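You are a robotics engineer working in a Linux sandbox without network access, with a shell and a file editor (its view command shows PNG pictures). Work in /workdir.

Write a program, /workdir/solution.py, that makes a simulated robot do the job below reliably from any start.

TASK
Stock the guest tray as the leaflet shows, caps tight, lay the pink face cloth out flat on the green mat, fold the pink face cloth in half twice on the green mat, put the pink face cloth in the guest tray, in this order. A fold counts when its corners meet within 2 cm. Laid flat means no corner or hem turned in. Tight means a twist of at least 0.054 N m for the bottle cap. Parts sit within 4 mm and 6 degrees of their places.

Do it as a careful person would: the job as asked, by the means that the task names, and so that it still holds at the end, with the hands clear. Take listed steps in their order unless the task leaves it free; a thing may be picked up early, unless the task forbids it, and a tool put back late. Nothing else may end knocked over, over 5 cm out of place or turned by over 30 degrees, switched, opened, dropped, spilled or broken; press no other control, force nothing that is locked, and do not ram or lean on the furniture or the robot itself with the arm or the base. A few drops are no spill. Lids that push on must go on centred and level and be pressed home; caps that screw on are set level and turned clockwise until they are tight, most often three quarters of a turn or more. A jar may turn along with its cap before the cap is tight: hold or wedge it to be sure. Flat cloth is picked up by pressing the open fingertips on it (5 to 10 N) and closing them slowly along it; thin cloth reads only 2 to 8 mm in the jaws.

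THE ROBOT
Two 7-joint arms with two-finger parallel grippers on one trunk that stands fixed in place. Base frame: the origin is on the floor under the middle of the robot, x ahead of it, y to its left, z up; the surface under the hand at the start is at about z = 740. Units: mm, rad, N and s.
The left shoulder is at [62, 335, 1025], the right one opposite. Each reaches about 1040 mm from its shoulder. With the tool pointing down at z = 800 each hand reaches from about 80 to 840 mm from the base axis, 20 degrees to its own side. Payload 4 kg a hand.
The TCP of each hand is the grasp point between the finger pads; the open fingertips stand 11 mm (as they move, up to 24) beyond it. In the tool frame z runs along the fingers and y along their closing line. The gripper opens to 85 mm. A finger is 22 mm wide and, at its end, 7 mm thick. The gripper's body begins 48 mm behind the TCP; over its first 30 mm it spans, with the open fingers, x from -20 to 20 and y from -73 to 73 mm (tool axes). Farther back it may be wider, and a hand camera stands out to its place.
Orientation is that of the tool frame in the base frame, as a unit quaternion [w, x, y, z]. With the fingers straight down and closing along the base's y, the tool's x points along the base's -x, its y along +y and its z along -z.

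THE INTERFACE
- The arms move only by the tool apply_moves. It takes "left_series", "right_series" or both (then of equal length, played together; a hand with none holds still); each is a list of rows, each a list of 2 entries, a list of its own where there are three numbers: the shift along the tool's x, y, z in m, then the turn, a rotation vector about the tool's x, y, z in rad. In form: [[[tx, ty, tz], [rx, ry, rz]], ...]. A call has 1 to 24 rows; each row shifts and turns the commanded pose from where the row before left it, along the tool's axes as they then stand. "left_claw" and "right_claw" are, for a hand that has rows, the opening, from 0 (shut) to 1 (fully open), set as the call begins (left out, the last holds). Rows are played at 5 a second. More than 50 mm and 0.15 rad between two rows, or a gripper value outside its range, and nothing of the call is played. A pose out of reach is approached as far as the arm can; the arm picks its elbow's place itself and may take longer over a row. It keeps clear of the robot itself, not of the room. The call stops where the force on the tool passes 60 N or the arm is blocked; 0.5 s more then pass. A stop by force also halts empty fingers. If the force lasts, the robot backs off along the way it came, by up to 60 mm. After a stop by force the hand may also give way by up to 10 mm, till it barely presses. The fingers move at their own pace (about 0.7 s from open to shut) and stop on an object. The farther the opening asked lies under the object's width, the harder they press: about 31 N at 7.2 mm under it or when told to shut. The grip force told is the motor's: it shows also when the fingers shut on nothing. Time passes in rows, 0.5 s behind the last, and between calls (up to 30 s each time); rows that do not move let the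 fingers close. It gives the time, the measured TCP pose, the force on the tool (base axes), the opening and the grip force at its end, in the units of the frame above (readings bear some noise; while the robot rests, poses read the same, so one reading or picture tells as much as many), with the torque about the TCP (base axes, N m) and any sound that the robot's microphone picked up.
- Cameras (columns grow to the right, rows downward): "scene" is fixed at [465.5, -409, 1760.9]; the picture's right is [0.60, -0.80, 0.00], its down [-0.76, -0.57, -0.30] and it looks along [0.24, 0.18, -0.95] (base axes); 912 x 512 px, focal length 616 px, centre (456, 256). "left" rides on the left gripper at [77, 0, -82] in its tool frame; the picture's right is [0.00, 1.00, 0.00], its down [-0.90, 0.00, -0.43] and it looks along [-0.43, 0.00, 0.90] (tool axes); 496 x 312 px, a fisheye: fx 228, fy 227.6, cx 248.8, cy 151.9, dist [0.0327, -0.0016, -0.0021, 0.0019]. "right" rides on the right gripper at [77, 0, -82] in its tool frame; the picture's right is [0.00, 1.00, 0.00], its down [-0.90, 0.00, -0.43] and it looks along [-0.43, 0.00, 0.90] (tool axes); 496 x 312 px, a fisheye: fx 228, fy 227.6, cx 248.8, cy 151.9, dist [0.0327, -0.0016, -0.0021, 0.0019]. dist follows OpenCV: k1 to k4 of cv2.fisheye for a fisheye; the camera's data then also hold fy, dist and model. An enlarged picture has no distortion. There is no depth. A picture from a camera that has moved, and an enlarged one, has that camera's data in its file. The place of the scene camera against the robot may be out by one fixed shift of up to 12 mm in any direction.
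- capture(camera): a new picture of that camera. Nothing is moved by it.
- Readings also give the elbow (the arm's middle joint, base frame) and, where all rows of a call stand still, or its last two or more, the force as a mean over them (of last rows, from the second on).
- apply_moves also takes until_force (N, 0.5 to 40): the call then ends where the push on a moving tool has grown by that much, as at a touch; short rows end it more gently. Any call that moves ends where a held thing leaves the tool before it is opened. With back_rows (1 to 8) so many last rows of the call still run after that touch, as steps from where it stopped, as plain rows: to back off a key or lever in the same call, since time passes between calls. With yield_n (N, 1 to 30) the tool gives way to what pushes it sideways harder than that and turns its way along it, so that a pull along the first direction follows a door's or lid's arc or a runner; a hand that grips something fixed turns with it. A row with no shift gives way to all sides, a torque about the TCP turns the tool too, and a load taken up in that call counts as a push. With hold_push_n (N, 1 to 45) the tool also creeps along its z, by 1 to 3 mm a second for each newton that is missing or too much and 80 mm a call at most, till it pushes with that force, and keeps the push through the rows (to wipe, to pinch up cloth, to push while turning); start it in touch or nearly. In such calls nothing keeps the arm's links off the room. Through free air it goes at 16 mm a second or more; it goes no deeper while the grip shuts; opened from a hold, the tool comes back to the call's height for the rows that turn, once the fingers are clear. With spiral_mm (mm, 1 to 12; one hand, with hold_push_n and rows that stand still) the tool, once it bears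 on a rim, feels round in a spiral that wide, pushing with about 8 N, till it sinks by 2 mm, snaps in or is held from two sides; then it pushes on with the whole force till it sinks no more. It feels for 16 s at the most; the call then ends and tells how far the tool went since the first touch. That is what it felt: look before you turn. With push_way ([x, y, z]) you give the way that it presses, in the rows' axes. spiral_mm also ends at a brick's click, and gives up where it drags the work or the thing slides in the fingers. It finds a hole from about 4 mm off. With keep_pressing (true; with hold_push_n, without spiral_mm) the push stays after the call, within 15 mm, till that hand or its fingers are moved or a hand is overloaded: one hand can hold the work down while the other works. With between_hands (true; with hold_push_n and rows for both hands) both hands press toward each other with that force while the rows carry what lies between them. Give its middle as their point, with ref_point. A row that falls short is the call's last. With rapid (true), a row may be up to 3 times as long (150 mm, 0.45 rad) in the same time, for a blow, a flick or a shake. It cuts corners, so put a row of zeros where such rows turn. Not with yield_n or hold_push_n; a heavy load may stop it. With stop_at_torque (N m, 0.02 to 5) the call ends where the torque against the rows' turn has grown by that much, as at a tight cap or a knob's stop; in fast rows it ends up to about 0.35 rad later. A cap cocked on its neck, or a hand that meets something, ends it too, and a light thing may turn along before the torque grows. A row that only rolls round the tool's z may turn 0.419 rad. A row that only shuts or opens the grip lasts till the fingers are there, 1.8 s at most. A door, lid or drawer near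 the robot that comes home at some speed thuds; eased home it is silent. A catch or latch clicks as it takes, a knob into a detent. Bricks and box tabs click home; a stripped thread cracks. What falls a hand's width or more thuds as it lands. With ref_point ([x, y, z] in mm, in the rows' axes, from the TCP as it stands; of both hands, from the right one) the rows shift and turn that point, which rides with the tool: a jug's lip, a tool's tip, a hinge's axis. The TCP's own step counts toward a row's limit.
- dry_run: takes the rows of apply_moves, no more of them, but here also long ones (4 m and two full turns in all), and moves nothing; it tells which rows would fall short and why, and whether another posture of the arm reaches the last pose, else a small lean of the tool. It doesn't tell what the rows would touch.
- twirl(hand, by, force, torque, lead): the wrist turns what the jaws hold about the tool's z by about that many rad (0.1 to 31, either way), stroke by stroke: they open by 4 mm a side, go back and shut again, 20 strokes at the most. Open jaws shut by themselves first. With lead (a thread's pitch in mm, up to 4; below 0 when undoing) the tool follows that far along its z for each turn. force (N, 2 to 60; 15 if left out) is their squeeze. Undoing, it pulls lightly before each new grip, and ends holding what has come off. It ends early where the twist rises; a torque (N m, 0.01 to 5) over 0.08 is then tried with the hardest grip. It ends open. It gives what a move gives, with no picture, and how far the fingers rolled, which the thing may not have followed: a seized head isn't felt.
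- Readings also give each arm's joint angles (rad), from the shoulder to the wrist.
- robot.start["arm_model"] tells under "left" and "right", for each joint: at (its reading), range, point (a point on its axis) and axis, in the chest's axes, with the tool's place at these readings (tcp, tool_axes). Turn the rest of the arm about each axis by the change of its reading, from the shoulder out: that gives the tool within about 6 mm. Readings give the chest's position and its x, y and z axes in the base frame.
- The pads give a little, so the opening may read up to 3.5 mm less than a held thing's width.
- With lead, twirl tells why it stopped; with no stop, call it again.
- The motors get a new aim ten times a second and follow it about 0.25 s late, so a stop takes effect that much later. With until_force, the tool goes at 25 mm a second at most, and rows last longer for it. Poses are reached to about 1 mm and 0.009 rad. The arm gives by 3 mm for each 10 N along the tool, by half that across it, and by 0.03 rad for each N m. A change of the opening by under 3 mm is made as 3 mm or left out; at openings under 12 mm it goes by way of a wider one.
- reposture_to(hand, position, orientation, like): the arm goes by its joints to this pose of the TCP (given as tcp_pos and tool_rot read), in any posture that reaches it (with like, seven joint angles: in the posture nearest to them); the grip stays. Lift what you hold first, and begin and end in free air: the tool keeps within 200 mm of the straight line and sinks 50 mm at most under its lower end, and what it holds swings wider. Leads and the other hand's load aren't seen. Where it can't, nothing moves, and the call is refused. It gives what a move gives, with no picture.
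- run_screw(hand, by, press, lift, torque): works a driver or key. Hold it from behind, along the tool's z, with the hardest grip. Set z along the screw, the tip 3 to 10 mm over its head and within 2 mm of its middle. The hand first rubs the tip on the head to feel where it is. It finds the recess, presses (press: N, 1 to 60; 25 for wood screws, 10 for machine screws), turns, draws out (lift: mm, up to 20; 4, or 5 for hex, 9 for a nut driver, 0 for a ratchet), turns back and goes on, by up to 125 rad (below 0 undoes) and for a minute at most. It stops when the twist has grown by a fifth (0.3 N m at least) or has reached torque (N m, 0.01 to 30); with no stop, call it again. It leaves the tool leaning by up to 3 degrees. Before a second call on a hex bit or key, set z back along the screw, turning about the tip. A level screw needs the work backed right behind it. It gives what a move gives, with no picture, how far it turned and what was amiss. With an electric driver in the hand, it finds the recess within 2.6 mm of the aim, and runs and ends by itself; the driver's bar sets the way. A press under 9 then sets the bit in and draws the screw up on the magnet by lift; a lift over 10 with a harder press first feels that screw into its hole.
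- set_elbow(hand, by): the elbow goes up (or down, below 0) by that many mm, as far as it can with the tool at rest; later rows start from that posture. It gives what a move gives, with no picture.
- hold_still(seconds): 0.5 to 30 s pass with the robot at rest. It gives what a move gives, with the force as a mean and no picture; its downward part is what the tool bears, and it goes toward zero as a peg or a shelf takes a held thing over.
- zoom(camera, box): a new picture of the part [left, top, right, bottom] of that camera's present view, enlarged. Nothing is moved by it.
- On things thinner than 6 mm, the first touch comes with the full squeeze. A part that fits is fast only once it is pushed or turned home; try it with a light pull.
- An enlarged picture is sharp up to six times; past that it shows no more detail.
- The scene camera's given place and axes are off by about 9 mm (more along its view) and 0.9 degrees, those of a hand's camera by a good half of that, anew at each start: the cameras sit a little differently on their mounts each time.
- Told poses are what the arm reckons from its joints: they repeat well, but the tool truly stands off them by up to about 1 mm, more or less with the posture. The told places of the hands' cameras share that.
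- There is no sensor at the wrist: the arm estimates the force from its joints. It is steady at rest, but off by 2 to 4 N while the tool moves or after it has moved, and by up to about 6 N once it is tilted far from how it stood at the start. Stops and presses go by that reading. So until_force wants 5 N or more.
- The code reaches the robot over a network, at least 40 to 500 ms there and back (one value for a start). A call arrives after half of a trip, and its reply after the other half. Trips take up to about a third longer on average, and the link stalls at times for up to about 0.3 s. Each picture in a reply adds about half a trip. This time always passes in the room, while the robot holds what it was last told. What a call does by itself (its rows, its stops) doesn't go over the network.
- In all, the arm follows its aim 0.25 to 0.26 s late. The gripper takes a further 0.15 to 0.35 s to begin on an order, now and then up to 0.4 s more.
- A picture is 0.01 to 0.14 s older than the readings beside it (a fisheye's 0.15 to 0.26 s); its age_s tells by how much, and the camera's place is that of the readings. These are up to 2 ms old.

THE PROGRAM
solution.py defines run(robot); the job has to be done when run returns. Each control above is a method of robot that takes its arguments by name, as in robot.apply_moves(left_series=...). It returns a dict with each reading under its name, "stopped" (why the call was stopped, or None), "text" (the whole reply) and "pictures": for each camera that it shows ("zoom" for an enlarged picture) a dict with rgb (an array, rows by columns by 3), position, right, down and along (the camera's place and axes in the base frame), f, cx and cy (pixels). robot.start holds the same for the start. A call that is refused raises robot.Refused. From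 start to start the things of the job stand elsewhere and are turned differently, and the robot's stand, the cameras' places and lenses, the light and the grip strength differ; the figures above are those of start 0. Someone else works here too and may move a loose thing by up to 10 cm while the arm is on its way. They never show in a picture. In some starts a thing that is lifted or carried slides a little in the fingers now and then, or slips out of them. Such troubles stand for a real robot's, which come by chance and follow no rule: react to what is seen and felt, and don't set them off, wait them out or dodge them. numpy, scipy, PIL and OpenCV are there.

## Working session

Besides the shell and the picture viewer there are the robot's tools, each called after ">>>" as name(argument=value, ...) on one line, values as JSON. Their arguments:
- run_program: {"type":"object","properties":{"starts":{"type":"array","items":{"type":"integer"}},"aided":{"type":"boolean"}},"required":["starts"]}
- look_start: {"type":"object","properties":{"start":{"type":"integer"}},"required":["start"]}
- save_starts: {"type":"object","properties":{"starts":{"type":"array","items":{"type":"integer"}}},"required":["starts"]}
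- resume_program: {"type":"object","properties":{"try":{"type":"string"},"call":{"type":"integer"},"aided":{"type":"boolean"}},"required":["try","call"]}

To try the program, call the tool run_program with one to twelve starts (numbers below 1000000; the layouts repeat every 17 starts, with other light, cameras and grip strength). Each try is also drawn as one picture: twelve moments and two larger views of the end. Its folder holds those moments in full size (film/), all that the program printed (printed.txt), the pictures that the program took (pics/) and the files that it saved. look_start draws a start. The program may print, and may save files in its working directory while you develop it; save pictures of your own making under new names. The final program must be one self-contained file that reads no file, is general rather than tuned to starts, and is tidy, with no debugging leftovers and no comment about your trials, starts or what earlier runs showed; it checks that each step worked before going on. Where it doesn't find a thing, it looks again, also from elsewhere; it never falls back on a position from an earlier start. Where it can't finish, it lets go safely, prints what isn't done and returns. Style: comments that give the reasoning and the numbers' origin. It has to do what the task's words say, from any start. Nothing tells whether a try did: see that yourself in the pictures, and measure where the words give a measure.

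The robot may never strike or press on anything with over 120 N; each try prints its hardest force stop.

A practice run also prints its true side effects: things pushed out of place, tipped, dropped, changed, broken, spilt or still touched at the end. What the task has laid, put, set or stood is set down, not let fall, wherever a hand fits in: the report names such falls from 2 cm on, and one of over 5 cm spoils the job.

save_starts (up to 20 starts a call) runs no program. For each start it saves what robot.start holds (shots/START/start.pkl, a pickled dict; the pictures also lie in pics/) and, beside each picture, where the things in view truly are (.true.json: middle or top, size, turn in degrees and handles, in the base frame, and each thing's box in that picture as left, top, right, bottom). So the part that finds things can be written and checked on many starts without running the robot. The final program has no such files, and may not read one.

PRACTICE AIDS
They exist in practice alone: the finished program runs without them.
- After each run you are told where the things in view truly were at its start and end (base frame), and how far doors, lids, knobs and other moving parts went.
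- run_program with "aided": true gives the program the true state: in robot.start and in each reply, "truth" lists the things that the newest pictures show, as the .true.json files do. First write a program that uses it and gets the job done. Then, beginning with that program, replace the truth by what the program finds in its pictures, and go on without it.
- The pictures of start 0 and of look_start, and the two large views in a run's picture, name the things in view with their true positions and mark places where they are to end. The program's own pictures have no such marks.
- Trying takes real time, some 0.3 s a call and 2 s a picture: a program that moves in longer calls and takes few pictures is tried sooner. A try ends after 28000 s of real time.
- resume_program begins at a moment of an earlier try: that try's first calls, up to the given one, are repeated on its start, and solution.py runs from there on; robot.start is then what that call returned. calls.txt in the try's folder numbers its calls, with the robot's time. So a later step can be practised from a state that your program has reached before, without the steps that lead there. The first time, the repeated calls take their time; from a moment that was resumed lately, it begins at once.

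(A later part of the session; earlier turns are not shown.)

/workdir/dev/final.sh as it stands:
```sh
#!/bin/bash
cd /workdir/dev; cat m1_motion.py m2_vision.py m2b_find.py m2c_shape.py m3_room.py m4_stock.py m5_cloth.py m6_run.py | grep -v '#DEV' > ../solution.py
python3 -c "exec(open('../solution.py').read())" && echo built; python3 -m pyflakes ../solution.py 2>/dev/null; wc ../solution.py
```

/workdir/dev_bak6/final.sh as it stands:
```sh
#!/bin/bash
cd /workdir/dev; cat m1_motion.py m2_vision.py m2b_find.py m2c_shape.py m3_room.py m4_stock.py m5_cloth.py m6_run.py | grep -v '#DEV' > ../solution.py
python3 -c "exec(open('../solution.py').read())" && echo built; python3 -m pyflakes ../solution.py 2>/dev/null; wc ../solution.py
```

```bash
cd /workdir; mkdir -p dev_bak8; cp dev/m*.py dev_bak8/; bash dev/final.sh; awk 'length>120{print FILENAME": "FNR": "length}' solution.py; grep -n "DEV\|DETOUR\|PEEK\|log(\|TRUTH\|open(" solution.py; cp solution.py dev_bak8/solution_final3.py; sed -n '/def way_to_tray/,/def is_stowed/p' solution.py; sed -n '/def mind_elbow/,/def glide/p' solution.py
```

```text
built
  2112  13650 108767 ../solution.py
359:    """log(red / green) and log(blue / green): these change little with light and shade."""
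360:    logs = np.log(rgb.astype(np.float32) + 4)
483:    return np.dstack([0.5 * np.log(smooth.mean(2) + 4), 1.5 * red, blue])
627:    slope = np.linalg.norm(np.gradient(np.log(plan.grey + 4), plan.step), axis=0)
628:    edge = np.log(ndimage.gaussian_filter(slope, 0.7) + 0.03)
681:        white = np.log(np.percentile(view.sample(wall)[..., 0 if kind == 'lotion' else 2], 75, axis=0) + 4)
    def way_to_tray(self, first, lead, corners):
        """The poses that draw the folded cloth round these corners and into the tray along lead, and their cost.

        The cloth's middle trails 35 behind the tips, and its corners sweep 100 round that. It first
        goes 20 straight on, away from the laundry beside the mat.
        """
        room, middle = self.room, self.room.tray.at(INSIDE)
        stops = [first[:2] - 15 * way(first[3] - 90), *corners, middle - (TRAY_HALF[1] + 105) * lead]
        knots = [(*stops[0], first[3] - 90)]
        for a, b in zip(stops[:-1], stops[1:]):
            ease = min(25.0, dist(a, b) / 2) * unit(b - a)      # it turns as it moves, and so stays taut
            facing = knots[-1][2] + wrap(heading(b - a) - knots[-1][2])
            knots += [(*(a + ease), facing), (*(b - ease), facing)]
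        knots = np.array(knots + [(*(stops[-1] + 15 * lead), knots[-1][2] + wrap(heading(lead) - knots[-1][2]))])
        track = np.vstack([knots[0]] + [np.linspace(a, b, 2 + int(np.linalg.norm((b - a) / (70, 70, 25))))[1:]
                                        for a, b in zip(knots[:-1], knots[1:])])
        spots = track[:, :2]
        free = min(room.tray.outside(spots).min() + 15, (room.brink[1] - spots @ room.brink[0]).min() + 20,
                   room.gaps(at_level(spots, TABLE), np.zeros(len(spots))).min())
        poses = [pose(spot + 35 * way(facing), TABLE + 28, facing + 90, -15 * way(facing))
                 for spot, facing in zip(spots, track[:, 2])]
        # The crease rides over the rim with its drooping ends clear, and the hems then drop in behind it.
        # The rim holds the bottom layer back by 17; the last step pushes the others back over it.
        poses += [pose(middle + forward * lead, FLOOR + z, poses[-1][3], -15 * lead)
                  for forward, z in ((-135, 42), (-105, 55), (-55, 52), (0, 34), (44, 12), (20, 10))]
        free = min(free, 100 + min(room.clearance(p, 15.0) for p in poses))
        strain = sum(not reachable('right', p) for p in poses)
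        length = np.linalg.norm(np.diff(knots * (1, 1, 2), axis=0), axis=1).sum()
        return length + 40 * max(100 - free, 0) + 100 * strain, poses

    def stow(self, shape):
        """Draws the folded cloth into the tray by the crease of its second fold, where the layers are joined.

        It stays on the counter as far as the rim: hung up and laid down again, the layers slide apart.
        """
        arms, tray, box = self.arms, self.room.tray, shape.box(self.ahead())
        along = unit(box[1] - box[0])
        if not self.take_edge(shape, {'right': ((box[0] + box[1]) / 2, heading(along))}, perp(along), 4):
            return
        first, options = arms.aim['right'].copy(), []
        for side in (-1, 1):    # it goes in over a long side, where the bottles leave the hand room
            lead = side * perp(way(tray.yaw))
            turns = [tray.at((TRAY_HALF + 105) * signs) for signs in ((1, 1), (1, -1), (-1, -1), (-1, 1))]
            options += [(*self.way_to_tray(first, lead, corners), lead) for corners in [[]] + [[t] for t in turns]]
        _, poses, lead = min(options, key=lambda option: option[0])
        # Opening takes the hand 25 further on, so it leans already as it will have to then.
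        poses[-1][4:] = poses[-2][4:] = self.stance({'right': shifted(poses[-1], 25 * lead)}, 50.0)[0]['right'][4:]
        if self.follow([{'right': p} for p in [shifted(first, z=TABLE + 25 - first[2])] + poses], 90):
            # The grip is undone as it was made: the top finger pins the layers while the crease unrolls.
            arms.stay(['right'], 2, hold_push_n=4)
            for width in np.linspace(arms.width('right'), 50.0, 4)[1:]:
                step = (width - arms.width('right')) / 2 * lead
                arms.play({'right': [shifted(arms.aim['right'], step)] * 2}, width, hold_push_n=4)
        self.let_go(['right'], 50.0, 6 * lead)

    def is_stowed(self, shape):
    def mind_elbow(self, track):
        """Keeps the right elbow off the wall, of which the arm knows nothing. Returns how many rows are safe.

        The elbow is 72 thick. It drifts to the right by about 1 for each degree of an anticlockwise
        roll and by up to 8 for each degree that the lean changes, and follows the hand by about half.
        """
        normal, offset = self.wall
        steps, elbow = np.array(track) - self.aim['right'], self.now['right_elbow']
        drift = (1.05 * np.maximum(steps[:, 3], 0) + 0.6 * np.maximum(steps[:, :2] @ normal, 0)
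                 + 0.15 * np.linalg.norm(steps[:, :3], axis=1) + 8 * np.linalg.norm(steps[:, 4:], axis=1))
        if offset - normal @ elbow[:2] < 100 + drift.max() and (self.topped is None or dist(elbow, self.topped) > 25):
            elbow = self.topped = self.call('set_elbow', hand='right', by=150)['right_elbow']
        return max(1, np.sum(np.maximum.accumulate(drift) < max(offset - normal @ elbow[:2] - 65, 100)))

    def play(self, tracks, opening=None, **options):
        """Plays lists of poses, one a row. Returns why the motion ended early, or None."""
        rest = np.arange(len(next(iter(tracks.values()))))
        while len(rest):
            part = np.array_split(rest, -(-len(rest) // self.ROWS))[0]
            if 'right' in tracks and not options:
                part = part[:self.mind_elbow([tracks['right'][i] for i in part])]
            rest, args = rest[len(part):], dict(options)
            for hand, track in tracks.items():
                rows, last = [], self.aim[hand]
                for p in (track[i] for i in part):
                    turn = Rotation.from_matrix(axes(last).T @ axes(p)).as_rotvec()
                    shift = axes(last).T @ (tcp(p) - tcp(last)) / 1000
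                    rows.append([shift.tolist(), turn.tolist()])
                    last = p
                args[hand + '_series'] = rows
                if opening is not None:
                    args[hand + '_claw'] = min(1.0, opening / 85.0)
            reply = self.call('apply_moves', **args)
            short = any(dist(self.measured(h)[:4], track[part[-1]][:4]) > 5 for h, track in tracks.items())
            cut = reply['stopped'] or ('out of reach' if short and 'out of reach' in reply['text'] else None)
            for hand, track in tracks.items():
                self.aim[hand] = track[part[-1]].copy()
                pushed = bool(cut) or 'hold_push_n' in options or 'yield_n' in options
                moved = dist(track[0][:3], track[part[-1]][:3]) > 5
                if pushed or (hand in self.adrift and moved):
                    self.resync(hand)
                    (self.adrift.add if pushed else self.adrift.discard)(hand)
            if cut:
                return cut
        return None

    def glide(self, paths, speed=220.0, opening=None, **options):
```

>>> run_program(starts=[5100,5101,5103,5104,5105,5106,5107,5108,5110,5112,5115,5116])

```text
start 5100: the program ran to its end; ended at 1259 s after 759 calls; force stops 0; side effects: none; picture: runs/080_start5100/film.png
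truly, at the start (base frame, mm): guest tray middle [530.0, -300.0, 750.0], turned 70.0 degrees; little shampoo bottle middle [514.0, -206.0, 780.0], turned 70.0 degrees; little lotion bottle middle [481.0, -299.0, 780.0], turned 70.0 degrees; round soap middle [595.0, -240.0, 757.0], turned 70.0 degrees; bottle cap middle [539.0, -273.0, 753.0], turned 70.0 degrees; bottle cap middle [570.0, -335.0, 753.0], turned 70.0 degrees; pink face cloth middle [792.0, -425.0, 761.0], its own corners [[814.0, -353.0, 744.0], [739.0, -418.0, 743.0], [773.0, -565.0, 743.0], [892.0, -370.0, 744.0]], 33% lying open; green mat top [640.0, -115.0, 740.0], turned -90.0 degrees; guest tray inside top [541.0, -268.0, 745.0], turned 70.0 degrees; yellow t-shirt middle [624.0, 154.0, 763.0], its own corners (two of the hem, then the upper outer ends) [[535.0, 135.0, 742.0], [605.0, 76.0, 755.0], [679.0, 67.0, 751.0], [589.0, 256.0, 741.0]], the middle of its top edge [731.0, 122.0, 754.0], 24% lying open
truly, at the end (base frame, mm): guest tray middle [533.0, -296.0, 750.0], turned 71.0 degrees; little shampoo bottle middle [447.0, -362.0, 780.0], turned 71.0 degrees; little lotion bottle middle [496.0, -379.0, 780.0], turned 71.0 degrees; round soap middle [552.0, -400.0, 757.0], turned 71.0 degrees; bottle cap middle [496.0, -379.0, 814.0], turned -110.0 degrees; bottle cap middle [447.0, -362.0, 814.0], turned -109.0 degrees; pink face cloth middle [539.0, -261.0, 757.0], its own corners [[507.0, -180.0, 770.0], [504.0, -181.0, 748.0], [498.0, -176.0, 753.0], [497.0, -176.0, 762.0]], 25% lying open; green mat top [640.0, -115.0, 740.0], turned -90.0 degrees; guest tray inside top [544.0, -264.0, 745.0], turned 71.0 degrees; folded blue t-shirt middle [611.0, 394.0, 770.0], turned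 -89.0 degrees; folded blue t-shirt middle [607.0, 387.0, 750.0], turned -91.0 degrees; yellow t-shirt middle [624.0, 154.0, 763.0], its own corners (two of the hem, then the upper outer ends) [[535.0, 135.0, 742.0], [605.0, 76.0, 755.0], [679.0, 67.0, 751.0], [589.0, 256.0, 741.0]], the middle of its top edge [731.0, 122.0, 754.0], 24% lying open
Done.

start 5101: the program ran to its end; ended at 911 s after 552 calls; force stops 0; side effects: none; picture: runs/080_start5101/film.png
truly, at the start (base frame, mm): guest tray middle [461.0, -379.0, 750.0], turned -162.0 degrees; little shampoo bottle middle [396.0, -449.0, 780.0], turned -162.0 degrees; little lotion bottle middle [490.0, -418.0, 780.0], turned -162.0 degrees; round soap middle [374.0, -364.0, 757.0], turned -162.0 degrees; bottle cap middle [434.0, -388.0, 753.0], turned -162.0 degrees; bottle cap middle [464.0, -325.0, 753.0], turned -162.0 degrees; pink face cloth middle [770.0, -436.0, 761.0], its own corners [[791.0, -364.0, 743.0], [716.0, -425.0, 743.0], [737.0, -574.0, 743.0], [875.0, -385.0, 744.0]], 35% lying open; green mat top [640.0, -115.0, 740.0], turned -90.0 degrees; guest tray inside top [429.0, -389.0, 745.0], turned -162.0 degrees; yellow t-shirt middle [624.0, 155.0, 763.0], its own corners (two of the hem, then the upper outer ends) [[535.0, 135.0, 742.0], [605.0, 76.0, 755.0], [679.0, 67.0, 751.0], [589.0, 256.0, 741.0]], the middle of its top edge [731.0, 122.0, 754.0], 24% lying open
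truly, at the end (base frame, mm): guest tray middle [465.0, -375.0, 750.0], turned -162.0 degrees; little shampoo bottle middle [571.0, -402.0, 780.0], turned -162.0 degrees; little lotion bottle middle [555.0, -353.0, 780.0], turned -161.0 degrees; round soap middle [537.0, -296.0, 757.0], turned -162.0 degrees; bottle cap middle [571.0, -402.0, 814.0], turned 18.0 degrees; bottle cap middle [555.0, -353.0, 814.0], turned 18.0 degrees; pink face cloth middle [435.0, -381.0, 758.0], its own corners [[482.0, -304.0, 754.0], [482.0, -298.0, 761.0], [489.0, -309.0, 772.0], [480.0, -304.0, 749.0]], 25% lying open; green mat top [640.0, -115.0, 740.0], turned -90.0 degrees; guest tray inside top [433.0, -385.0, 745.0], turned -162.0 degrees; folded blue t-shirt middle [611.0, 394.0, 770.0], turned -89.0 degrees; folded blue t-shirt middle [607.0, 387.0, 750.0], turned -91.0 degrees; yellow t-shirt middle [624.0, 155.0, 763.0], its own corners (two of the hem, then the upper outer ends) [[535.0, 135.0, 742.0], [605.0, 76.0, 755.0], [679.0, 67.0, 751.0], [589.0, 256.0, 741.0]], the middle of its top edge [731.0, 122.0, 754.0], 24% lying open
Done.

start 5103: the program ran to its end; ended at 1040 s after 555 calls; force stops 0; side effects: none; picture: runs/080_start5103/film.png
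truly, at the start (base frame, mm): guest tray middle [508.0, -359.0, 750.0], turned -54.0 degrees; little shampoo bottle middle [593.0, -400.0, 780.0], turned -54.0 degrees; little lotion bottle middle [536.0, -319.0, 780.0], turned -54.0 degrees; round soap middle [520.0, -446.0, 757.0], turned -54.0 degrees; bottle cap middle [524.0, -382.0, 753.0], turned -54.0 degrees; bottle cap middle [455.0, -372.0, 753.0], turned -54.0 degrees; pink face cloth middle [772.0, -415.0, 762.0], its own corners [[813.0, -356.0, 746.0], [722.0, -398.0, 743.0], [730.0, -549.0, 743.0], [871.0, -377.0, 744.0]], 32% lying open; green mat top [640.0, -115.0, 740.0], turned -90.0 degrees; guest tray inside top [527.0, -386.0, 745.0], turned -54.0 degrees; yellow t-shirt middle [624.0, 154.0, 763.0], its own corners (two of the hem, then the upper outer ends) [[535.0, 135.0, 742.0], [605.0, 76.0, 755.0], [679.0, 67.0, 751.0], [589.0, 256.0, 741.0]], the middle of its top edge [731.0, 122.0, 754.0], 24% lying open
truly, at the end (base frame, mm): guest tray middle [513.0, -355.0, 750.0], turned -57.0 degrees; little shampoo bottle middle [513.0, -245.0, 780.0], turned -55.0 degrees; little lotion bottle middle [469.0, -273.0, 780.0], turned -55.0 degrees; round soap middle [419.0, -308.0, 757.0], turned -57.0 degrees; bottle cap middle [513.0, -245.0, 814.0], turned 126.0 degrees; bottle cap middle [469.0, -273.0, 814.0], turned 125.0 degrees; pink face cloth middle [535.0, -379.0, 759.0], its own corners [[625.0, -391.0, 754.0], [628.0, -393.0, 760.0], [621.0, -400.0, 773.0], [621.0, -390.0, 748.0]], 24% lying open; green mat top [640.0, -115.0, 740.0], turned -90.0 degrees; guest tray inside top [532.0, -383.0, 745.0], turned -57.0 degrees; folded blue t-shirt middle [611.0, 394.0, 770.0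], turned -89.0 degrees; folded blue t-shirt middle [607.0, 387.0, 750.0], turned -91.0 degrees; yellow t-shirt middle [624.0, 154.0, 763.0], its own corners (two of the hem, then the upper outer ends) [[535.0, 135.0, 742.0], [605.0, 76.0, 755.0], [679.0, 67.0, 751.0], [589.0, 256.0, 741.0]], the middle of its top edge [731.0, 122.0, 754.0], 24% lying open
Done.

start 5104: the program ran to its end; ended at 831 s after 542 calls; force stops 0; side effects: none; picture: runs/080_start5104/film.png
truly, at the start (base frame, mm): guest tray middle [453.0, -431.0, 750.0], turned -165.0 degrees; little shampoo bottle middle [384.0, -496.0, 780.0], turned -165.0 degrees; little lotion bottle middle [480.0, -471.0, 780.0], turned -165.0 degrees; round soap middle [367.0, -411.0, 757.0], turned -165.0 degrees; bottle cap middle [426.0, -438.0, 753.0], turned -165.0 degrees; bottle cap middle [460.0, -377.0, 753.0], turned -165.0 degrees; pink face cloth middle [808.0, -403.0, 760.0], its own corners [[818.0, -329.0, 743.0], [752.0, -403.0, 743.0], [808.0, -546.0, 743.0], [891.0, -326.0, 744.0]], 35% lying open; green mat top [640.0, -115.0, 740.0], turned -90.0 degrees; guest tray inside top [421.0, -439.0, 745.0], turned -165.0 degrees; yellow t-shirt middle [624.0, 154.0, 763.0], its own corners (two of the hem, then the upper outer ends) [[535.0, 135.0, 742.0], [605.0, 76.0, 755.0], [679.0, 67.0, 751.0], [589.0, 256.0, 741.0]], the middle of its top edge [731.0, 122.0, 754.0], 24% lying open
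truly, at the end (base frame, mm): guest tray middle [456.0, -431.0, 750.0], turned -165.0 degrees; little shampoo bottle middle [561.0, -465.0, 780.0], turned -165.0 degrees; little lotion bottle middle [547.0, -415.0, 780.0], turned -164.0 degrees; round soap middle [533.0, -358.0, 757.0], turned -166.0 degrees; bottle cap middle [561.0, -465.0, 814.0], turned 15.0 degrees; bottle cap middle [547.0, -415.0, 814.0], turned 16.0 degrees; pink face cloth middle [425.0, -437.0, 758.0], its own corners [[468.0, -357.0, 754.0], [467.0, -353.0, 761.0], [475.0, -362.0, 773.0], [467.0, -357.0, 748.0]], 25% lying open; green mat top [640.0, -115.0, 740.0], turned -90.0 degrees; guest tray inside top [424.0, -439.0, 745.0], turned -165.0 degrees; folded blue t-shirt middle [611.0, 394.0, 770.0], turned -89.0 degrees; folded blue t-shirt middle [607.0, 387.0, 750.0], turned -91.0 degrees; yellow t-shirt middle [624.0, 154.0, 763.0], its own corners (two of the hem, then the upper outer ends) [[535.0, 135.0, 742.0], [605.0, 76.0, 755.0], [679.0, 67.0, 751.0], [589.0, 256.0, 741.0]], the middle of its top edge [731.0, 122.0, 754.0], 24% lying open
Done.

start 5105: the program ran to its end; ended at 883 s after 573 calls; force stops 0; side effects: none; picture: runs/080_start5105/film.png
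truly, at the start (base frame, mm): guest tray middle [552.0, -373.0, 750.0], turned -89.0 degrees; little shampoo bottle middle [600.0, -455.0, 780.0], turned -89.0 degrees; little lotion bottle middle [597.0, -356.0, 780.0], turned -89.0 degrees; round soap middle [513.0, -452.0, 757.0], turned -89.0 degrees; bottle cap middle [552.0, -401.0, 753.0], turned -89.0 degrees; bottle cap middle [501.0, -355.0, 753.0], turned -89.0 degrees; pink face cloth middle [756.0, -453.0, 760.0], its own corners [[775.0, -377.0, 747.0], [700.0, -441.0, 743.0], [732.0, -595.0, 743.0], [850.0, -390.0, 744.0]], 35% lying open; green mat top [640.0, -165.0, 740.0], turned -90.0 degrees; guest tray inside top [552.0, -407.0, 745.0], turned -89.0 degrees; yellow t-shirt middle [624.0, 105.0, 763.0], its own corners (two of the hem, then the upper outer ends) [[535.0, 85.0, 742.0], [605.0, 26.0, 755.0], [679.0, 17.0, 751.0], [589.0, 206.0, 741.0]], the middle of its top edge [731.0, 72.0, 754.0], 24% lying open
truly, at the end (base frame, mm): guest tray middle [554.0, -370.0, 750.0], turned -90.0 degrees; little shampoo bottle middle [614.0, -277.0, 780.0], turned -88.0 degrees; little lotion bottle middle [562.0, -278.0, 780.0], turned -89.0 degrees; round soap middle [502.0, -279.0, 757.0], turned -89.0 degrees; bottle cap middle [614.0, -277.0, 814.0], turned 91.0 degrees; bottle cap middle [562.0, -278.0, 814.0], turned 92.0 degrees; pink face cloth middle [547.0, -401.0, 759.0], its own corners [[483.0, -340.0, 748.0], [481.0, -338.0, 755.0], [485.0, -333.0, 761.0], [498.0, -329.0, 764.0]], 24% lying open; green mat top [640.0, -165.0, 740.0], turned -90.0 degrees; guest tray inside top [554.0, -404.0, 745.0], turned -90.0 degrees; folded blue t-shirt middle [611.0, 344.0, 770.0],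 turned -89.0 degrees; folded blue t-shirt middle [607.0, 337.0, 750.0], turned -91.0 degrees; yellow t-shirt middle [624.0, 105.0, 763.0], its own corners (two of the hem, then the upper outer ends) [[535.0, 85.0, 742.0], [605.0, 26.0, 755.0], [679.0, 17.0, 751.0], [589.0, 206.0, 741.0]], the middle of its top edge [731.0, 72.0, 754.0], 24% lying open
Done.

start 5106: the program ran to its end; ended at 838 s after 546 calls; force stops 0; side effects: none; picture: runs/080_start5106/film.png
truly, at the start (base frame, mm): guest tray middle [454.0, -337.0, 750.0], turned 139.0 degrees; little shampoo bottle middle [362.0, -316.0, 780.0], turned 139.0 degrees; little lotion bottle middle [436.0, -382.0, 780.0], turned 139.0 degrees; round soap middle [423.0, -254.0, 757.0], turned 139.0 degrees; bottle cap middle [433.0, -318.0, 753.0], turned 139.0 degrees; bottle cap middle [502.0, -313.0, 753.0], turned 139.0 degrees; pink face cloth middle [787.0, -401.0, 762.0], its own corners [[798.0, -322.0, 744.0], [735.0, -400.0, 743.0], [794.0, -541.0, 743.0], [870.0, -330.0, 744.0]], 32% lying open; green mat top [640.0, -115.0, 740.0], turned -90.0 degrees; guest tray inside top [429.0, -315.0, 745.0], turned 139.0 degrees; yellow t-shirt middle [624.0, 154.0, 763.0], its own corners (two of the hem, then the upper outer ends) [[535.0, 135.0, 742.0], [605.0, 76.0, 755.0], [679.0, 67.0, 751.0], [589.0, 256.0, 741.0]], the middle of its top edge [731.0, 122.0, 754.0], 24% lying open
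truly, at the end (base frame, mm): guest tray middle [458.0, -333.0, 750.0], turned 140.0 degrees; little shampoo bottle middle [490.0, -438.0, 780.0], turned 141.0 degrees; little lotion bottle middle [523.0, -398.0, 780.0], turned 141.0 degrees; round soap middle [561.0, -352.0, 757.0], turned 140.0 degrees; bottle cap middle [490.0, -438.0, 814.0], turned -39.0 degrees; bottle cap middle [523.0, -398.0, 814.0], turned -39.0 degrees; pink face cloth middle [434.0, -308.0, 758.0], its own corners [[525.0, -299.0, 754.0], [528.0, -301.0, 759.0], [522.0, -308.0, 773.0], [522.0, -304.0, 748.0]], 25% lying open; green mat top [640.0, -115.0, 740.0], turned -90.0 degrees; guest tray inside top [433.0, -311.0, 745.0], turned 140.0 degrees; folded blue t-shirt middle [611.0, 394.0, 770.0], turned -89.0 degrees; folded blue t-shirt middle [607.0, 387.0, 750.0], turned -91.0 degrees; yellow t-shirt middle [624.0, 154.0, 763.0], its own corners (two of the hem, then the upper outer ends) [[535.0, 135.0, 742.0], [605.0, 76.0, 755.0], [679.0, 67.0, 751.0], [589.0, 256.0, 741.0]], the middle of its top edge [731.0, 122.0, 754.0], 24% lying open
Done.

start 5107: the program ran to its end; ended at 388 s after 255 calls; force stops 0; side effects: none; picture: runs/080_start5107/film.png
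truly, at the start (base frame, mm): guest tray middle [532.0, -358.0, 750.0], turned 97.0 degrees; little shampoo bottle middle [477.0, -281.0, 780.0], turned 97.0 degrees; little lotion bottle middle [488.0, -379.0, 780.0], turned 97.0 degrees; round soap middle [564.0, -276.0, 757.0], turned 97.0 degrees; bottle cap middle [529.0, -330.0, 753.0], turned 97.0 degrees; bottle cap middle [584.0, -372.0, 753.0], turned 97.0 degrees; pink face cloth middle [756.0, -453.0, 760.0], its own corners [[775.0, -377.0, 747.0], [700.0, -442.0, 743.0], [732.0, -596.0, 743.0], [850.0, -390.0, 744.0]], 35% lying open; green mat top [640.0, -165.0, 740.0], turned -90.0 degrees; guest tray inside top [528.0, -325.0, 745.0], turned 97.0 degrees; yellow t-shirt middle [624.0, 104.0, 763.0], its own corners (two of the hem, then the upper outer ends) [[535.0, 85.0, 742.0], [605.0, 26.0, 755.0], [679.0, 17.0, 751.0], [589.0, 206.0, 741.0]], the middle of its top edge [731.0, 72.0, 754.0], 24% lying open
truly, at the end (base frame, mm): guest tray middle [533.0, -358.0, 750.0], turned 97.0 degrees; little shampoo bottle middle [485.0, -457.0, 780.0], turned 97.0 degrees; little lotion bottle middle [537.0, -450.0, 780.0], turned 98.0 degrees; round soap middle [565.0, -276.0, 757.0], turned 97.0 degrees; bottle cap middle [537.0, -450.0, 814.0], turned -60.0 degrees; bottle cap middle [585.0, -372.0, 753.0], turned 97.0 degrees; pink face cloth middle [756.0, -453.0, 760.0], its own corners [[775.0, -377.0, 747.0], [700.0, -442.0, 743.0], [732.0, -596.0, 743.0], [850.0, -390.0, 744.0]], 35% lying open; green mat top [640.0, -165.0, 740.0], turned -90.0 degrees; guest tray inside top [529.0, -325.0, 745.0], turned 97.0 degrees; folded blue t-shirt middle [611.0, 344.0, 770.0], turned -89.0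 degrees; folded blue t-shirt middle [607.0, 337.0, 750.0], turned -91.0 degrees; yellow t-shirt middle [624.0, 104.0, 763.0], its own corners (two of the hem, then the upper outer ends) [[535.0, 85.0, 742.0], [605.0, 26.0, 755.0], [679.0, 17.0, 751.0], [589.0, 206.0, 741.0]], the middle of its top edge [731.0, 72.0, 754.0], 24% lying open; guest tray leaflet middle [876.0, -81.0, 873.0], turned -93.0 degrees
Stopped: the cap of the shampoo is not on tight. Not done: stocking the tray, laying the cloth flat, folding the cloth, putting the cloth in the tray.

start 5108: the program ran to its end; ended at 938 s after 526 calls; force stops 0; side effects: none; picture: runs/080_start5108/film.png
truly, at the start (base frame, mm): guest tray middle [483.0, -411.0, 750.0], turned -170.0 degrees; little shampoo bottle middle [409.0, -470.0, 780.0], turned -170.0 degrees; little lotion bottle middle [507.0, -453.0, 780.0], turned -170.0 degrees; round soap middle [399.0, -383.0, 757.0], turned -170.0 degrees; bottle cap middle [456.0, -415.0, 753.0], turned -170.0 degrees; bottle cap middle [494.0, -358.0, 753.0], turned -170.0 degrees; pink face cloth middle [725.0, -435.0, 761.0], its own corners [[732.0, -355.0, 743.0], [670.0, -432.0, 743.0], [713.0, -575.0, 743.0], [801.0, -370.0, 744.0]], 34% lying open; green mat top [640.0, -115.0, 740.0], turned -90.0 degrees; guest tray inside top [450.0, -416.0, 745.0], turned -170.0 degrees; yellow t-shirt middle [624.0, 154.0, 763.0], its own corners (two of the hem, then the upper outer ends) [[535.0, 135.0, 742.0], [605.0, 76.0, 755.0], [679.0, 67.0, 751.0], [589.0, 256.0, 741.0]], the middle of its top edge [731.0, 122.0, 754.0], 24% lying open
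truly, at the end (base frame, mm): guest tray middle [487.0, -411.0, 750.0], turned -171.0 degrees; little shampoo bottle middle [588.0, -455.0, 780.0], turned -170.0 degrees; little lotion bottle middle [579.0, -403.0, 780.0], turned -170.0 degrees; round soap middle [569.0, -344.0, 757.0], turned -170.0 degrees; bottle cap middle [588.0, -455.0, 814.0], turned 10.0 degrees; bottle cap middle [579.0, -403.0, 814.0], turned 10.0 degrees; pink face cloth middle [455.0, -413.0, 758.0], its own corners [[509.0, -339.0, 755.0], [508.0, -338.0, 761.0], [508.0, -348.0, 774.0], [511.0, -335.0, 750.0]], 25% lying open; green mat top [640.0, -115.0, 740.0], turned -90.0 degrees; guest tray inside top [453.0, -417.0, 745.0], turned -171.0 degrees; folded blue t-shirt middle [611.0, 394.0, 770.0], turned -89.0 degrees; folded blue t-shirt middle [607.0, 387.0, 750.0], turned -91.0 degrees; yellow t-shirt middle [624.0, 154.0, 763.0], its own corners (two of the hem, then the upper outer ends) [[535.0, 135.0, 742.0], [605.0, 76.0, 755.0], [679.0, 67.0, 751.0], [589.0, 256.0, 741.0]], the middle of its top edge [731.0, 122.0, 754.0], 24% lying open
Done.

start 5110: the program ran to its end; ended at 939 s after 612 calls; force stops 0; side effects: none; picture: runs/080_start5110/film.png
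truly, at the start (base frame, mm): guest tray middle [485.0, -407.0, 750.0], turned 104.0 degrees; little shampoo bottle middle [420.0, -338.0, 780.0], turned 104.0 degrees; little lotion bottle middle [444.0, -434.0, 780.0], turned 104.0 degrees; round soap middle [505.0, -321.0, 757.0], turned 104.0 degrees; bottle cap middle [478.0, -380.0, 753.0], turned 104.0 degrees; bottle cap middle [538.0, -414.0, 753.0], turned 104.0 degrees; pink face cloth middle [805.0, -405.0, 762.0], its own corners [[806.0, -327.0, 746.0], [753.0, -410.0, 743.0], [825.0, -545.0, 743.0], [881.0, -325.0, 744.0]], 33% lying open; green mat top [640.0, -115.0, 740.0], turned -90.0 degrees; guest tray inside top [476.0, -374.0, 745.0], turned 104.0 degrees; yellow t-shirt middle [624.0, 154.0, 763.0], its own corners (two of the hem, then the upper outer ends) [[535.0, 135.0, 742.0], [605.0, 76.0, 755.0], [679.0, 67.0, 751.0], [589.0, 256.0, 741.0]], the middle of its top edge [731.0, 122.0, 754.0], 24% lying open
truly, at the end (base frame, mm): guest tray middle [484.0, -402.0, 750.0], turned 104.0 degrees; little shampoo bottle middle [449.0, -506.0, 780.0], turned 104.0 degrees; little lotion bottle middle [499.0, -493.0, 780.0], turned 104.0 degrees; round soap middle [556.0, -478.0, 757.0], turned 103.0 degrees; bottle cap middle [499.0, -493.0, 814.0], turned -76.0 degrees; bottle cap middle [449.0, -506.0, 814.0], turned -75.0 degrees; pink face cloth middle [478.0, -361.0, 757.0], its own corners [[564.0, -403.0, 752.0], [566.0, -401.0, 758.0], [554.0, -403.0, 771.0], [551.0, -406.0, 748.0]], 26% lying open; green mat top [640.0, -115.0, 740.0], turned -90.0 degrees; guest tray inside top [476.0, -370.0, 745.0], turned 104.0 degrees; folded blue t-shirt middle [611.0, 394.0, 770.0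], turned -89.0 degrees; folded blue t-shirt middle [607.0, 387.0, 750.0], turned -91.0 degrees; yellow t-shirt middle [624.0, 154.0, 763.0], its own corners (two of the hem, then the upper outer ends) [[535.0, 135.0, 742.0], [605.0, 76.0, 755.0], [679.0, 67.0, 751.0], [589.0, 256.0, 741.0]], the middle of its top edge [731.0, 122.0, 754.0], 24% lying open
Done.

start 5112: the program ran to its end; ended at 982 s after 610 calls; force stops 0; side effects: none; picture: runs/080_start5112/film.png
truly, at the start (base frame, mm): guest tray middle [495.0, -412.0, 750.0], turned 33.0 degrees; little shampoo bottle middle [540.0, -328.0, 780.0], turned 33.0 degrees; little lotion bottle middle [456.0, -382.0, 780.0], turned 33.0 degrees; round soap middle [583.0, -404.0, 757.0], turned 33.0 degrees; bottle cap middle [518.0, -396.0, 753.0], turned 33.0 degrees; bottle cap middle [505.0, -464.0, 753.0], turned 33.0 degrees; pink face cloth middle [752.0, -358.0, 761.0], its own corners [[778.0, -287.0, 745.0], [699.0, -349.0, 743.0], [731.0, -499.0, 743.0], [849.0, -303.0, 744.0]], 34% lying open; green mat top [640.0, -115.0, 740.0], turned -90.0 degrees; guest tray inside top [523.0, -393.0, 745.0], turned 33.0 degrees; yellow t-shirt middle [624.0, 154.0, 763.0], its own corners (two of the hem, then the upper outer ends) [[535.0, 135.0, 742.0], [605.0, 76.0, 755.0], [679.0, 67.0, 751.0], [589.0, 256.0, 741.0]], the middle of its top edge [731.0, 122.0, 754.0], 24% lying open
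truly, at the end (base frame, mm): guest tray middle [497.0, -408.0, 750.0], turned 33.0 degrees; little shampoo bottle middle [387.0, -409.0, 780.0], turned 35.0 degrees; little lotion bottle middle [416.0, -451.0, 780.0], turned 34.0 degrees; round soap middle [448.0, -503.0, 757.0], turned 32.0 degrees; bottle cap middle [387.0, -409.0, 814.0], turned -145.0 degrees; bottle cap middle [416.0, -451.0, 814.0], turned -145.0 degrees; pink face cloth middle [524.0, -386.0, 758.0], its own corners [[543.0, -293.0, 754.0], [544.0, -292.0, 761.0], [549.0, -302.0, 772.0], [544.0, -300.0, 748.0]], 25% lying open; green mat top [640.0, -115.0, 740.0], turned -90.0 degrees; guest tray inside top [525.0, -390.0, 745.0], turned 33.0 degrees; folded blue t-shirt middle [611.0, 394.0, 770.0], turned -89.0 degrees; folded blue t-shirt middle [607.0, 387.0, 750.0], turned -91.0 degrees; yellow t-shirt middle [624.0, 154.0, 763.0], its own corners (two of the hem, then the upper outer ends) [[535.0, 135.0, 742.0], [605.0, 76.0, 755.0], [679.0, 67.0, 751.0], [589.0, 256.0, 741.0]], the middle of its top edge [731.0, 122.0, 754.0], 24% lying open
Done.

start 5115: the program ran to its end; ended at 848 s after 536 calls; force stops 0; side effects: none; picture: runs/080_start5115/film.png
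truly, at the start (base frame, mm): guest tray middle [482.0, -468.0, 750.0], turned 99.0 degrees; little shampoo bottle middle [424.0, -392.0, 780.0], turned 99.0 degrees; little lotion bottle middle [439.0, -490.0, 780.0], turned 99.0 degrees; round soap middle [511.0, -385.0, 757.0], turned 99.0 degrees; bottle cap middle [478.0, -440.0, 753.0], turned 99.0 degrees; bottle cap middle [535.0, -480.0, 753.0], turned 99.0 degrees; pink face cloth middle [772.0, -533.0, 761.0], its own corners [[790.0, -456.0, 749.0], [716.0, -523.0, 743.0], [752.0, -673.0, 743.0], [860.0, -473.0, 745.0]], 34% lying open; green mat top [640.0, -215.0, 740.0], turned -90.0 degrees; guest tray inside top [477.0, -435.0, 745.0], turned 99.0 degrees; yellow t-shirt middle [624.0, 55.0, 763.0], its own corners (two of the hem, then the upper outer ends) [[535.0, 35.0, 742.0], [605.0, -24.0, 755.0], [679.0, -33.0, 751.0], [589.0, 156.0, 741.0]], the middle of its top edge [731.0, 22.0, 754.0], 24% lying open
truly, at the end (base frame, mm): guest tray middle [483.0, -464.0, 750.0], turned 98.0 degrees; little shampoo bottle middle [436.0, -564.0, 780.0], turned 99.0 degrees; little lotion bottle middle [487.0, -557.0, 780.0], turned 99.0 degrees; round soap middle [548.0, -548.0, 757.0], turned 98.0 degrees; bottle cap middle [436.0, -564.0, 814.0], turned -81.0 degrees; bottle cap middle [487.0, -557.0, 814.0], turned -81.0 degrees; pink face cloth middle [481.0, -427.0, 758.0], its own corners [[559.0, -475.0, 754.0], [561.0, -480.0, 763.0], [548.0, -489.0, 770.0], [552.0, -477.0, 749.0]], 26% lying open; green mat top [640.0, -215.0, 740.0], turned -90.0 degrees; guest tray inside top [478.0, -431.0, 745.0], turned 98.0 degrees; folded blue t-shirt middle [611.0, 294.0, 770.0], turned -89.0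 degrees; folded blue t-shirt middle [607.0, 287.0, 750.0], turned -91.0 degrees; yellow t-shirt middle [624.0, 55.0, 763.0], its own corners (two of the hem, then the upper outer ends) [[535.0, 35.0, 742.0], [605.0, -24.0, 755.0], [679.0, -33.0, 751.0], [589.0, 156.0, 741.0]], the middle of its top edge [731.0, 22.0, 754.0], 24% lying open
Done.

start 5116: the program ran to its end; ended at 1917 s after 1039 calls; force stops 0; side effects: none; picture: runs/080_start5116/film.png
truly, at the start (base frame, mm): guest tray middle [482.0, -415.0, 750.0], turned -126.0 degrees; little shampoo bottle middle [470.0, -509.0, 780.0], turned -126.0 degrees; little lotion bottle middle [528.0, -430.0, 780.0], turned -126.0 degrees; round soap middle [403.0, -454.0, 757.0], turned -126.0 degrees; bottle cap middle [465.0, -438.0, 753.0], turned -126.0 degrees; bottle cap middle [454.0, -369.0, 753.0], turned -126.0 degrees; pink face cloth middle [748.0, -421.0, 762.0], its own corners [[758.0, -341.0, 744.0], [696.0, -420.0, 743.0], [755.0, -561.0, 743.0], [831.0, -352.0, 744.0]], 33% lying open; green mat top [640.0, -115.0, 740.0], turned -90.0 degrees; guest tray inside top [462.0, -442.0, 745.0], turned -126.0 degrees; yellow t-shirt middle [624.0, 154.0, 763.0], its own corners (two of the hem, then the upper outer ends) [[535.0, 135.0, 742.0], [605.0, 76.0, 755.0], [679.0, 67.0, 751.0], [589.0, 256.0, 741.0]], the middle of its top edge [731.0, 122.0, 754.0], 24% lying open
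truly, at the end (base frame, mm): guest tray middle [485.0, -412.0, 750.0], turned -126.0 degrees; little shampoo bottle middle [588.0, -372.0, 780.0], turned -125.0 degrees; little lotion bottle middle [546.0, -342.0, 780.0], turned -125.0 degrees; round soap middle [497.0, -307.0, 757.0], turned -126.0 degrees; bottle cap middle [588.0, -372.0, 814.0], turned 55.0 degrees; bottle cap middle [546.0, -342.0, 814.0], turned 55.0 degrees; pink face cloth middle [462.0, -438.0, 758.0], its own corners [[441.0, -347.0, 753.0], [440.0, -344.0, 758.0], [448.0, -352.0, 771.0], [450.0, -353.0, 748.0]], 25% lying open; green mat top [640.0, -115.0, 740.0], turned -90.0 degrees; guest tray inside top [465.0, -439.0, 745.0], turned -126.0 degrees; folded blue t-shirt middle [611.0, 394.0, 770.0], turned -89.0 degrees; folded blue t-shirt middle [607.0, 387.0, 750.0], turned -91.0 degrees; yellow t-shirt middle [624.0, 154.0, 763.0], its own corners (two of the hem, then the upper outer ends) [[535.0, 135.0, 742.0], [605.0, 76.0, 755.0], [679.0, 67.0, 751.0], [589.0, 256.0, 741.0]], the middle of its top edge [731.0, 122.0, 754.0], 24% lying open
Starting again on the cloth: the cloth does not come to lie flat.
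Done.
```

```bash
cd /workdir; cmp solution.py dev_bak8/solution_final3.py && echo same; python3 - <<'E'
import numpy as np
C={5100:[[507,-180],[504,-181],[498,-176],[497,-176]],5101:[[482,-304],[482,-298],[489,-309],[480,-304]],5103:[[625,-391],[628,-393],[621,-400],[621,-390]],5104:[[468,-357],[467,-353],[475,-362],[467,-357]],5105:[[483,-340],[481,-338],[485,-333],[498,-329]],5106:[[525,-299],[528,-301],[522,-308],[522,-304]],5108:[[509,-339],[508,-338],[508,-348],[511,-335]],5110:[[564,-403],[566,-401],[554,-403],[551,-406]],5112:[[543,-293],[544,-292],[549,-302],[544,-300]],5115:[[559,-475],[561,-480],[548,-489],[552,-477]],5116:[[441,-347],[440,-344],[448,-352],[450,-353]]}
for k,c in C.items():
    c=np.array(c,float); print(k,round(np.linalg.norm(c[:,None]-c,axis=2).max(),1))
E
ls runs/080_start5107; tail -45 runs/080_start5107/calls.txt | cut -c1-200; grep -il "leant" runs/080_*/*.txt
```

```text
same
5100 10.8
5101 13.0
5103 10.0
5104 12.0
5105 19.2
5106 9.5
5108 13.3
5110 15.8
5112 11.2
5115 17.8
5116 13.5
calls.txt
film
film.png
pics
printed.txt
solution.py
211 332.9 s apply_moves
212 333.1 s zoom
213 336.6 s apply_moves
214 337.5 s apply_moves
215 337.7 s zoom
216 342.5 s apply_moves
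217 343.4 s apply_moves
218 343.6 s zoom
219 346.6 s apply_moves
220 347.5 s apply_moves
221 347.7 s zoom
222 349.8 s apply_moves
223 350.7 s apply_moves
224 350.9 s zoom
225 352.8 s apply_moves
226 353.8 s apply_moves
227 354.0 s zoom
228 356.7 s apply_moves
229 357.6 s apply_moves
230 357.9 s zoom
231 360.0 s apply_moves
232 360.9 s apply_moves
233 361.1 s zoom
234 362.9 s apply_moves
235 363.8 s apply_moves
236 364.0 s zoom
237 366.8 s apply_moves
238 367.8 s apply_moves
239 368.0 s zoom
240 370.1 s apply_moves
241 371.0 s apply_moves
242 371.2 s zoom
243 373.1 s apply_moves
244 374.0 s apply_moves
245 374.2 s zoom
246 376.9 s apply_moves
247 377.8 s apply_moves
248 378.1 s zoom
249 380.3 s apply_moves
250 381.2 s apply_moves
251 381.4 s zoom
252 382.9 s apply_moves
253 383.8 s apply_moves
254 385.5 s apply_moves
255 387.4 s apply_moves
```

View /workdir/runs/080_start5107/film.png

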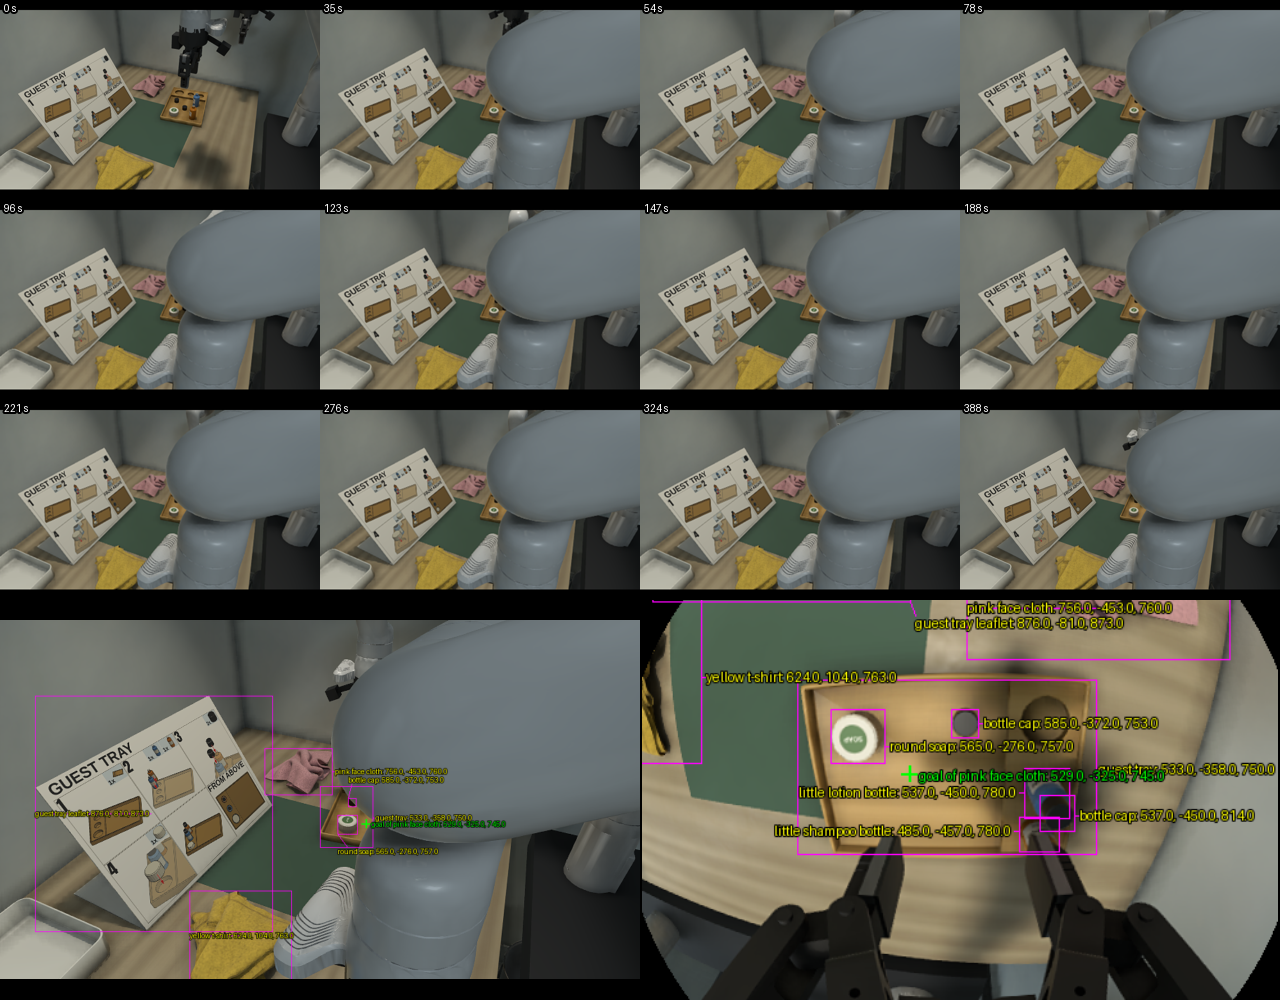

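```bash
cd /workdir && cmp solution.py dev_bak8/solution_final3.py && echo same && python3 -m py_compile solution.py && echo compiles && wc -l solution.py && grep -nE "open\(|pickle|np\.load|imread|imwrite|truth|\.save\(|start [0-9]|trial|earlier run" solution.py; ls runs | grep '^080'; echo; cat runs/080_start5107/printed.txt | tail -20; ls runs/080_start5107 runs/080_start5107/pics | head -80
```

```text
same
compiles
2112 solution.py
080_start5100
080_start5101
080_start5103
080_start5104
080_start5105
080_start5106
080_start5107
080_start5108
080_start5110
080_start5112
080_start5115
080_start5116

Stopped: the cap of the shampoo is not on tight. Not done: stocking the tray, laying the cloth flat, folding the cloth, putting the cloth in the tray.
runs/080_start5107:
calls.txt
film
film.png
pics
printed.txt
solution.py

runs/080_start5107/pics:
000_left.json
000_left.png
000_right.json
000_right.png
000_scene.json
000_scene.png
002_right.json
002_right.png
007_zoom.json
007_zoom.png
011_zoom.json
011_zoom.png
015_zoom.json
015_zoom.png
018_zoom.json
018_zoom.png
022_zoom.json
022_zoom.png
023_right.json
023_right.png
029_right.json
029_right.png
037_zoom.json
037_zoom.png
041_zoom.json
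041_zoom.png
044_zoom.json
044_zoom.png
062_zoom.json
062_zoom.png
066_zoom.json
066_zoom.png
069_zoom.json
069_zoom.png
073_zoom.json
073_zoom.png
090_zoom.json
090_zoom.png
094_zoom.json
094_zoom.png
097_zoom.json
097_zoom.png
101_zoom.json
101_zoom.png
118_zoom.json
118_zoom.png
121_zoom.json
121_zoom.png
125_zoom.json
125_zoom.png
129_zoom.json
129_zoom.png
142_zoom.json
142_zoom.png
145_zoom.json
145_zoom.png
149_zoom.json
149_zoom.png
152_zoom.json
152_zoom.png
167_zoom.json
167_zoom.png
171_zoom.json
171_zoom.png
174_zoom.json
174_zoom.png
177_zoom.json
177_zoom.png
192_zoom.json
192_zoom.png
195_zoom.json
```

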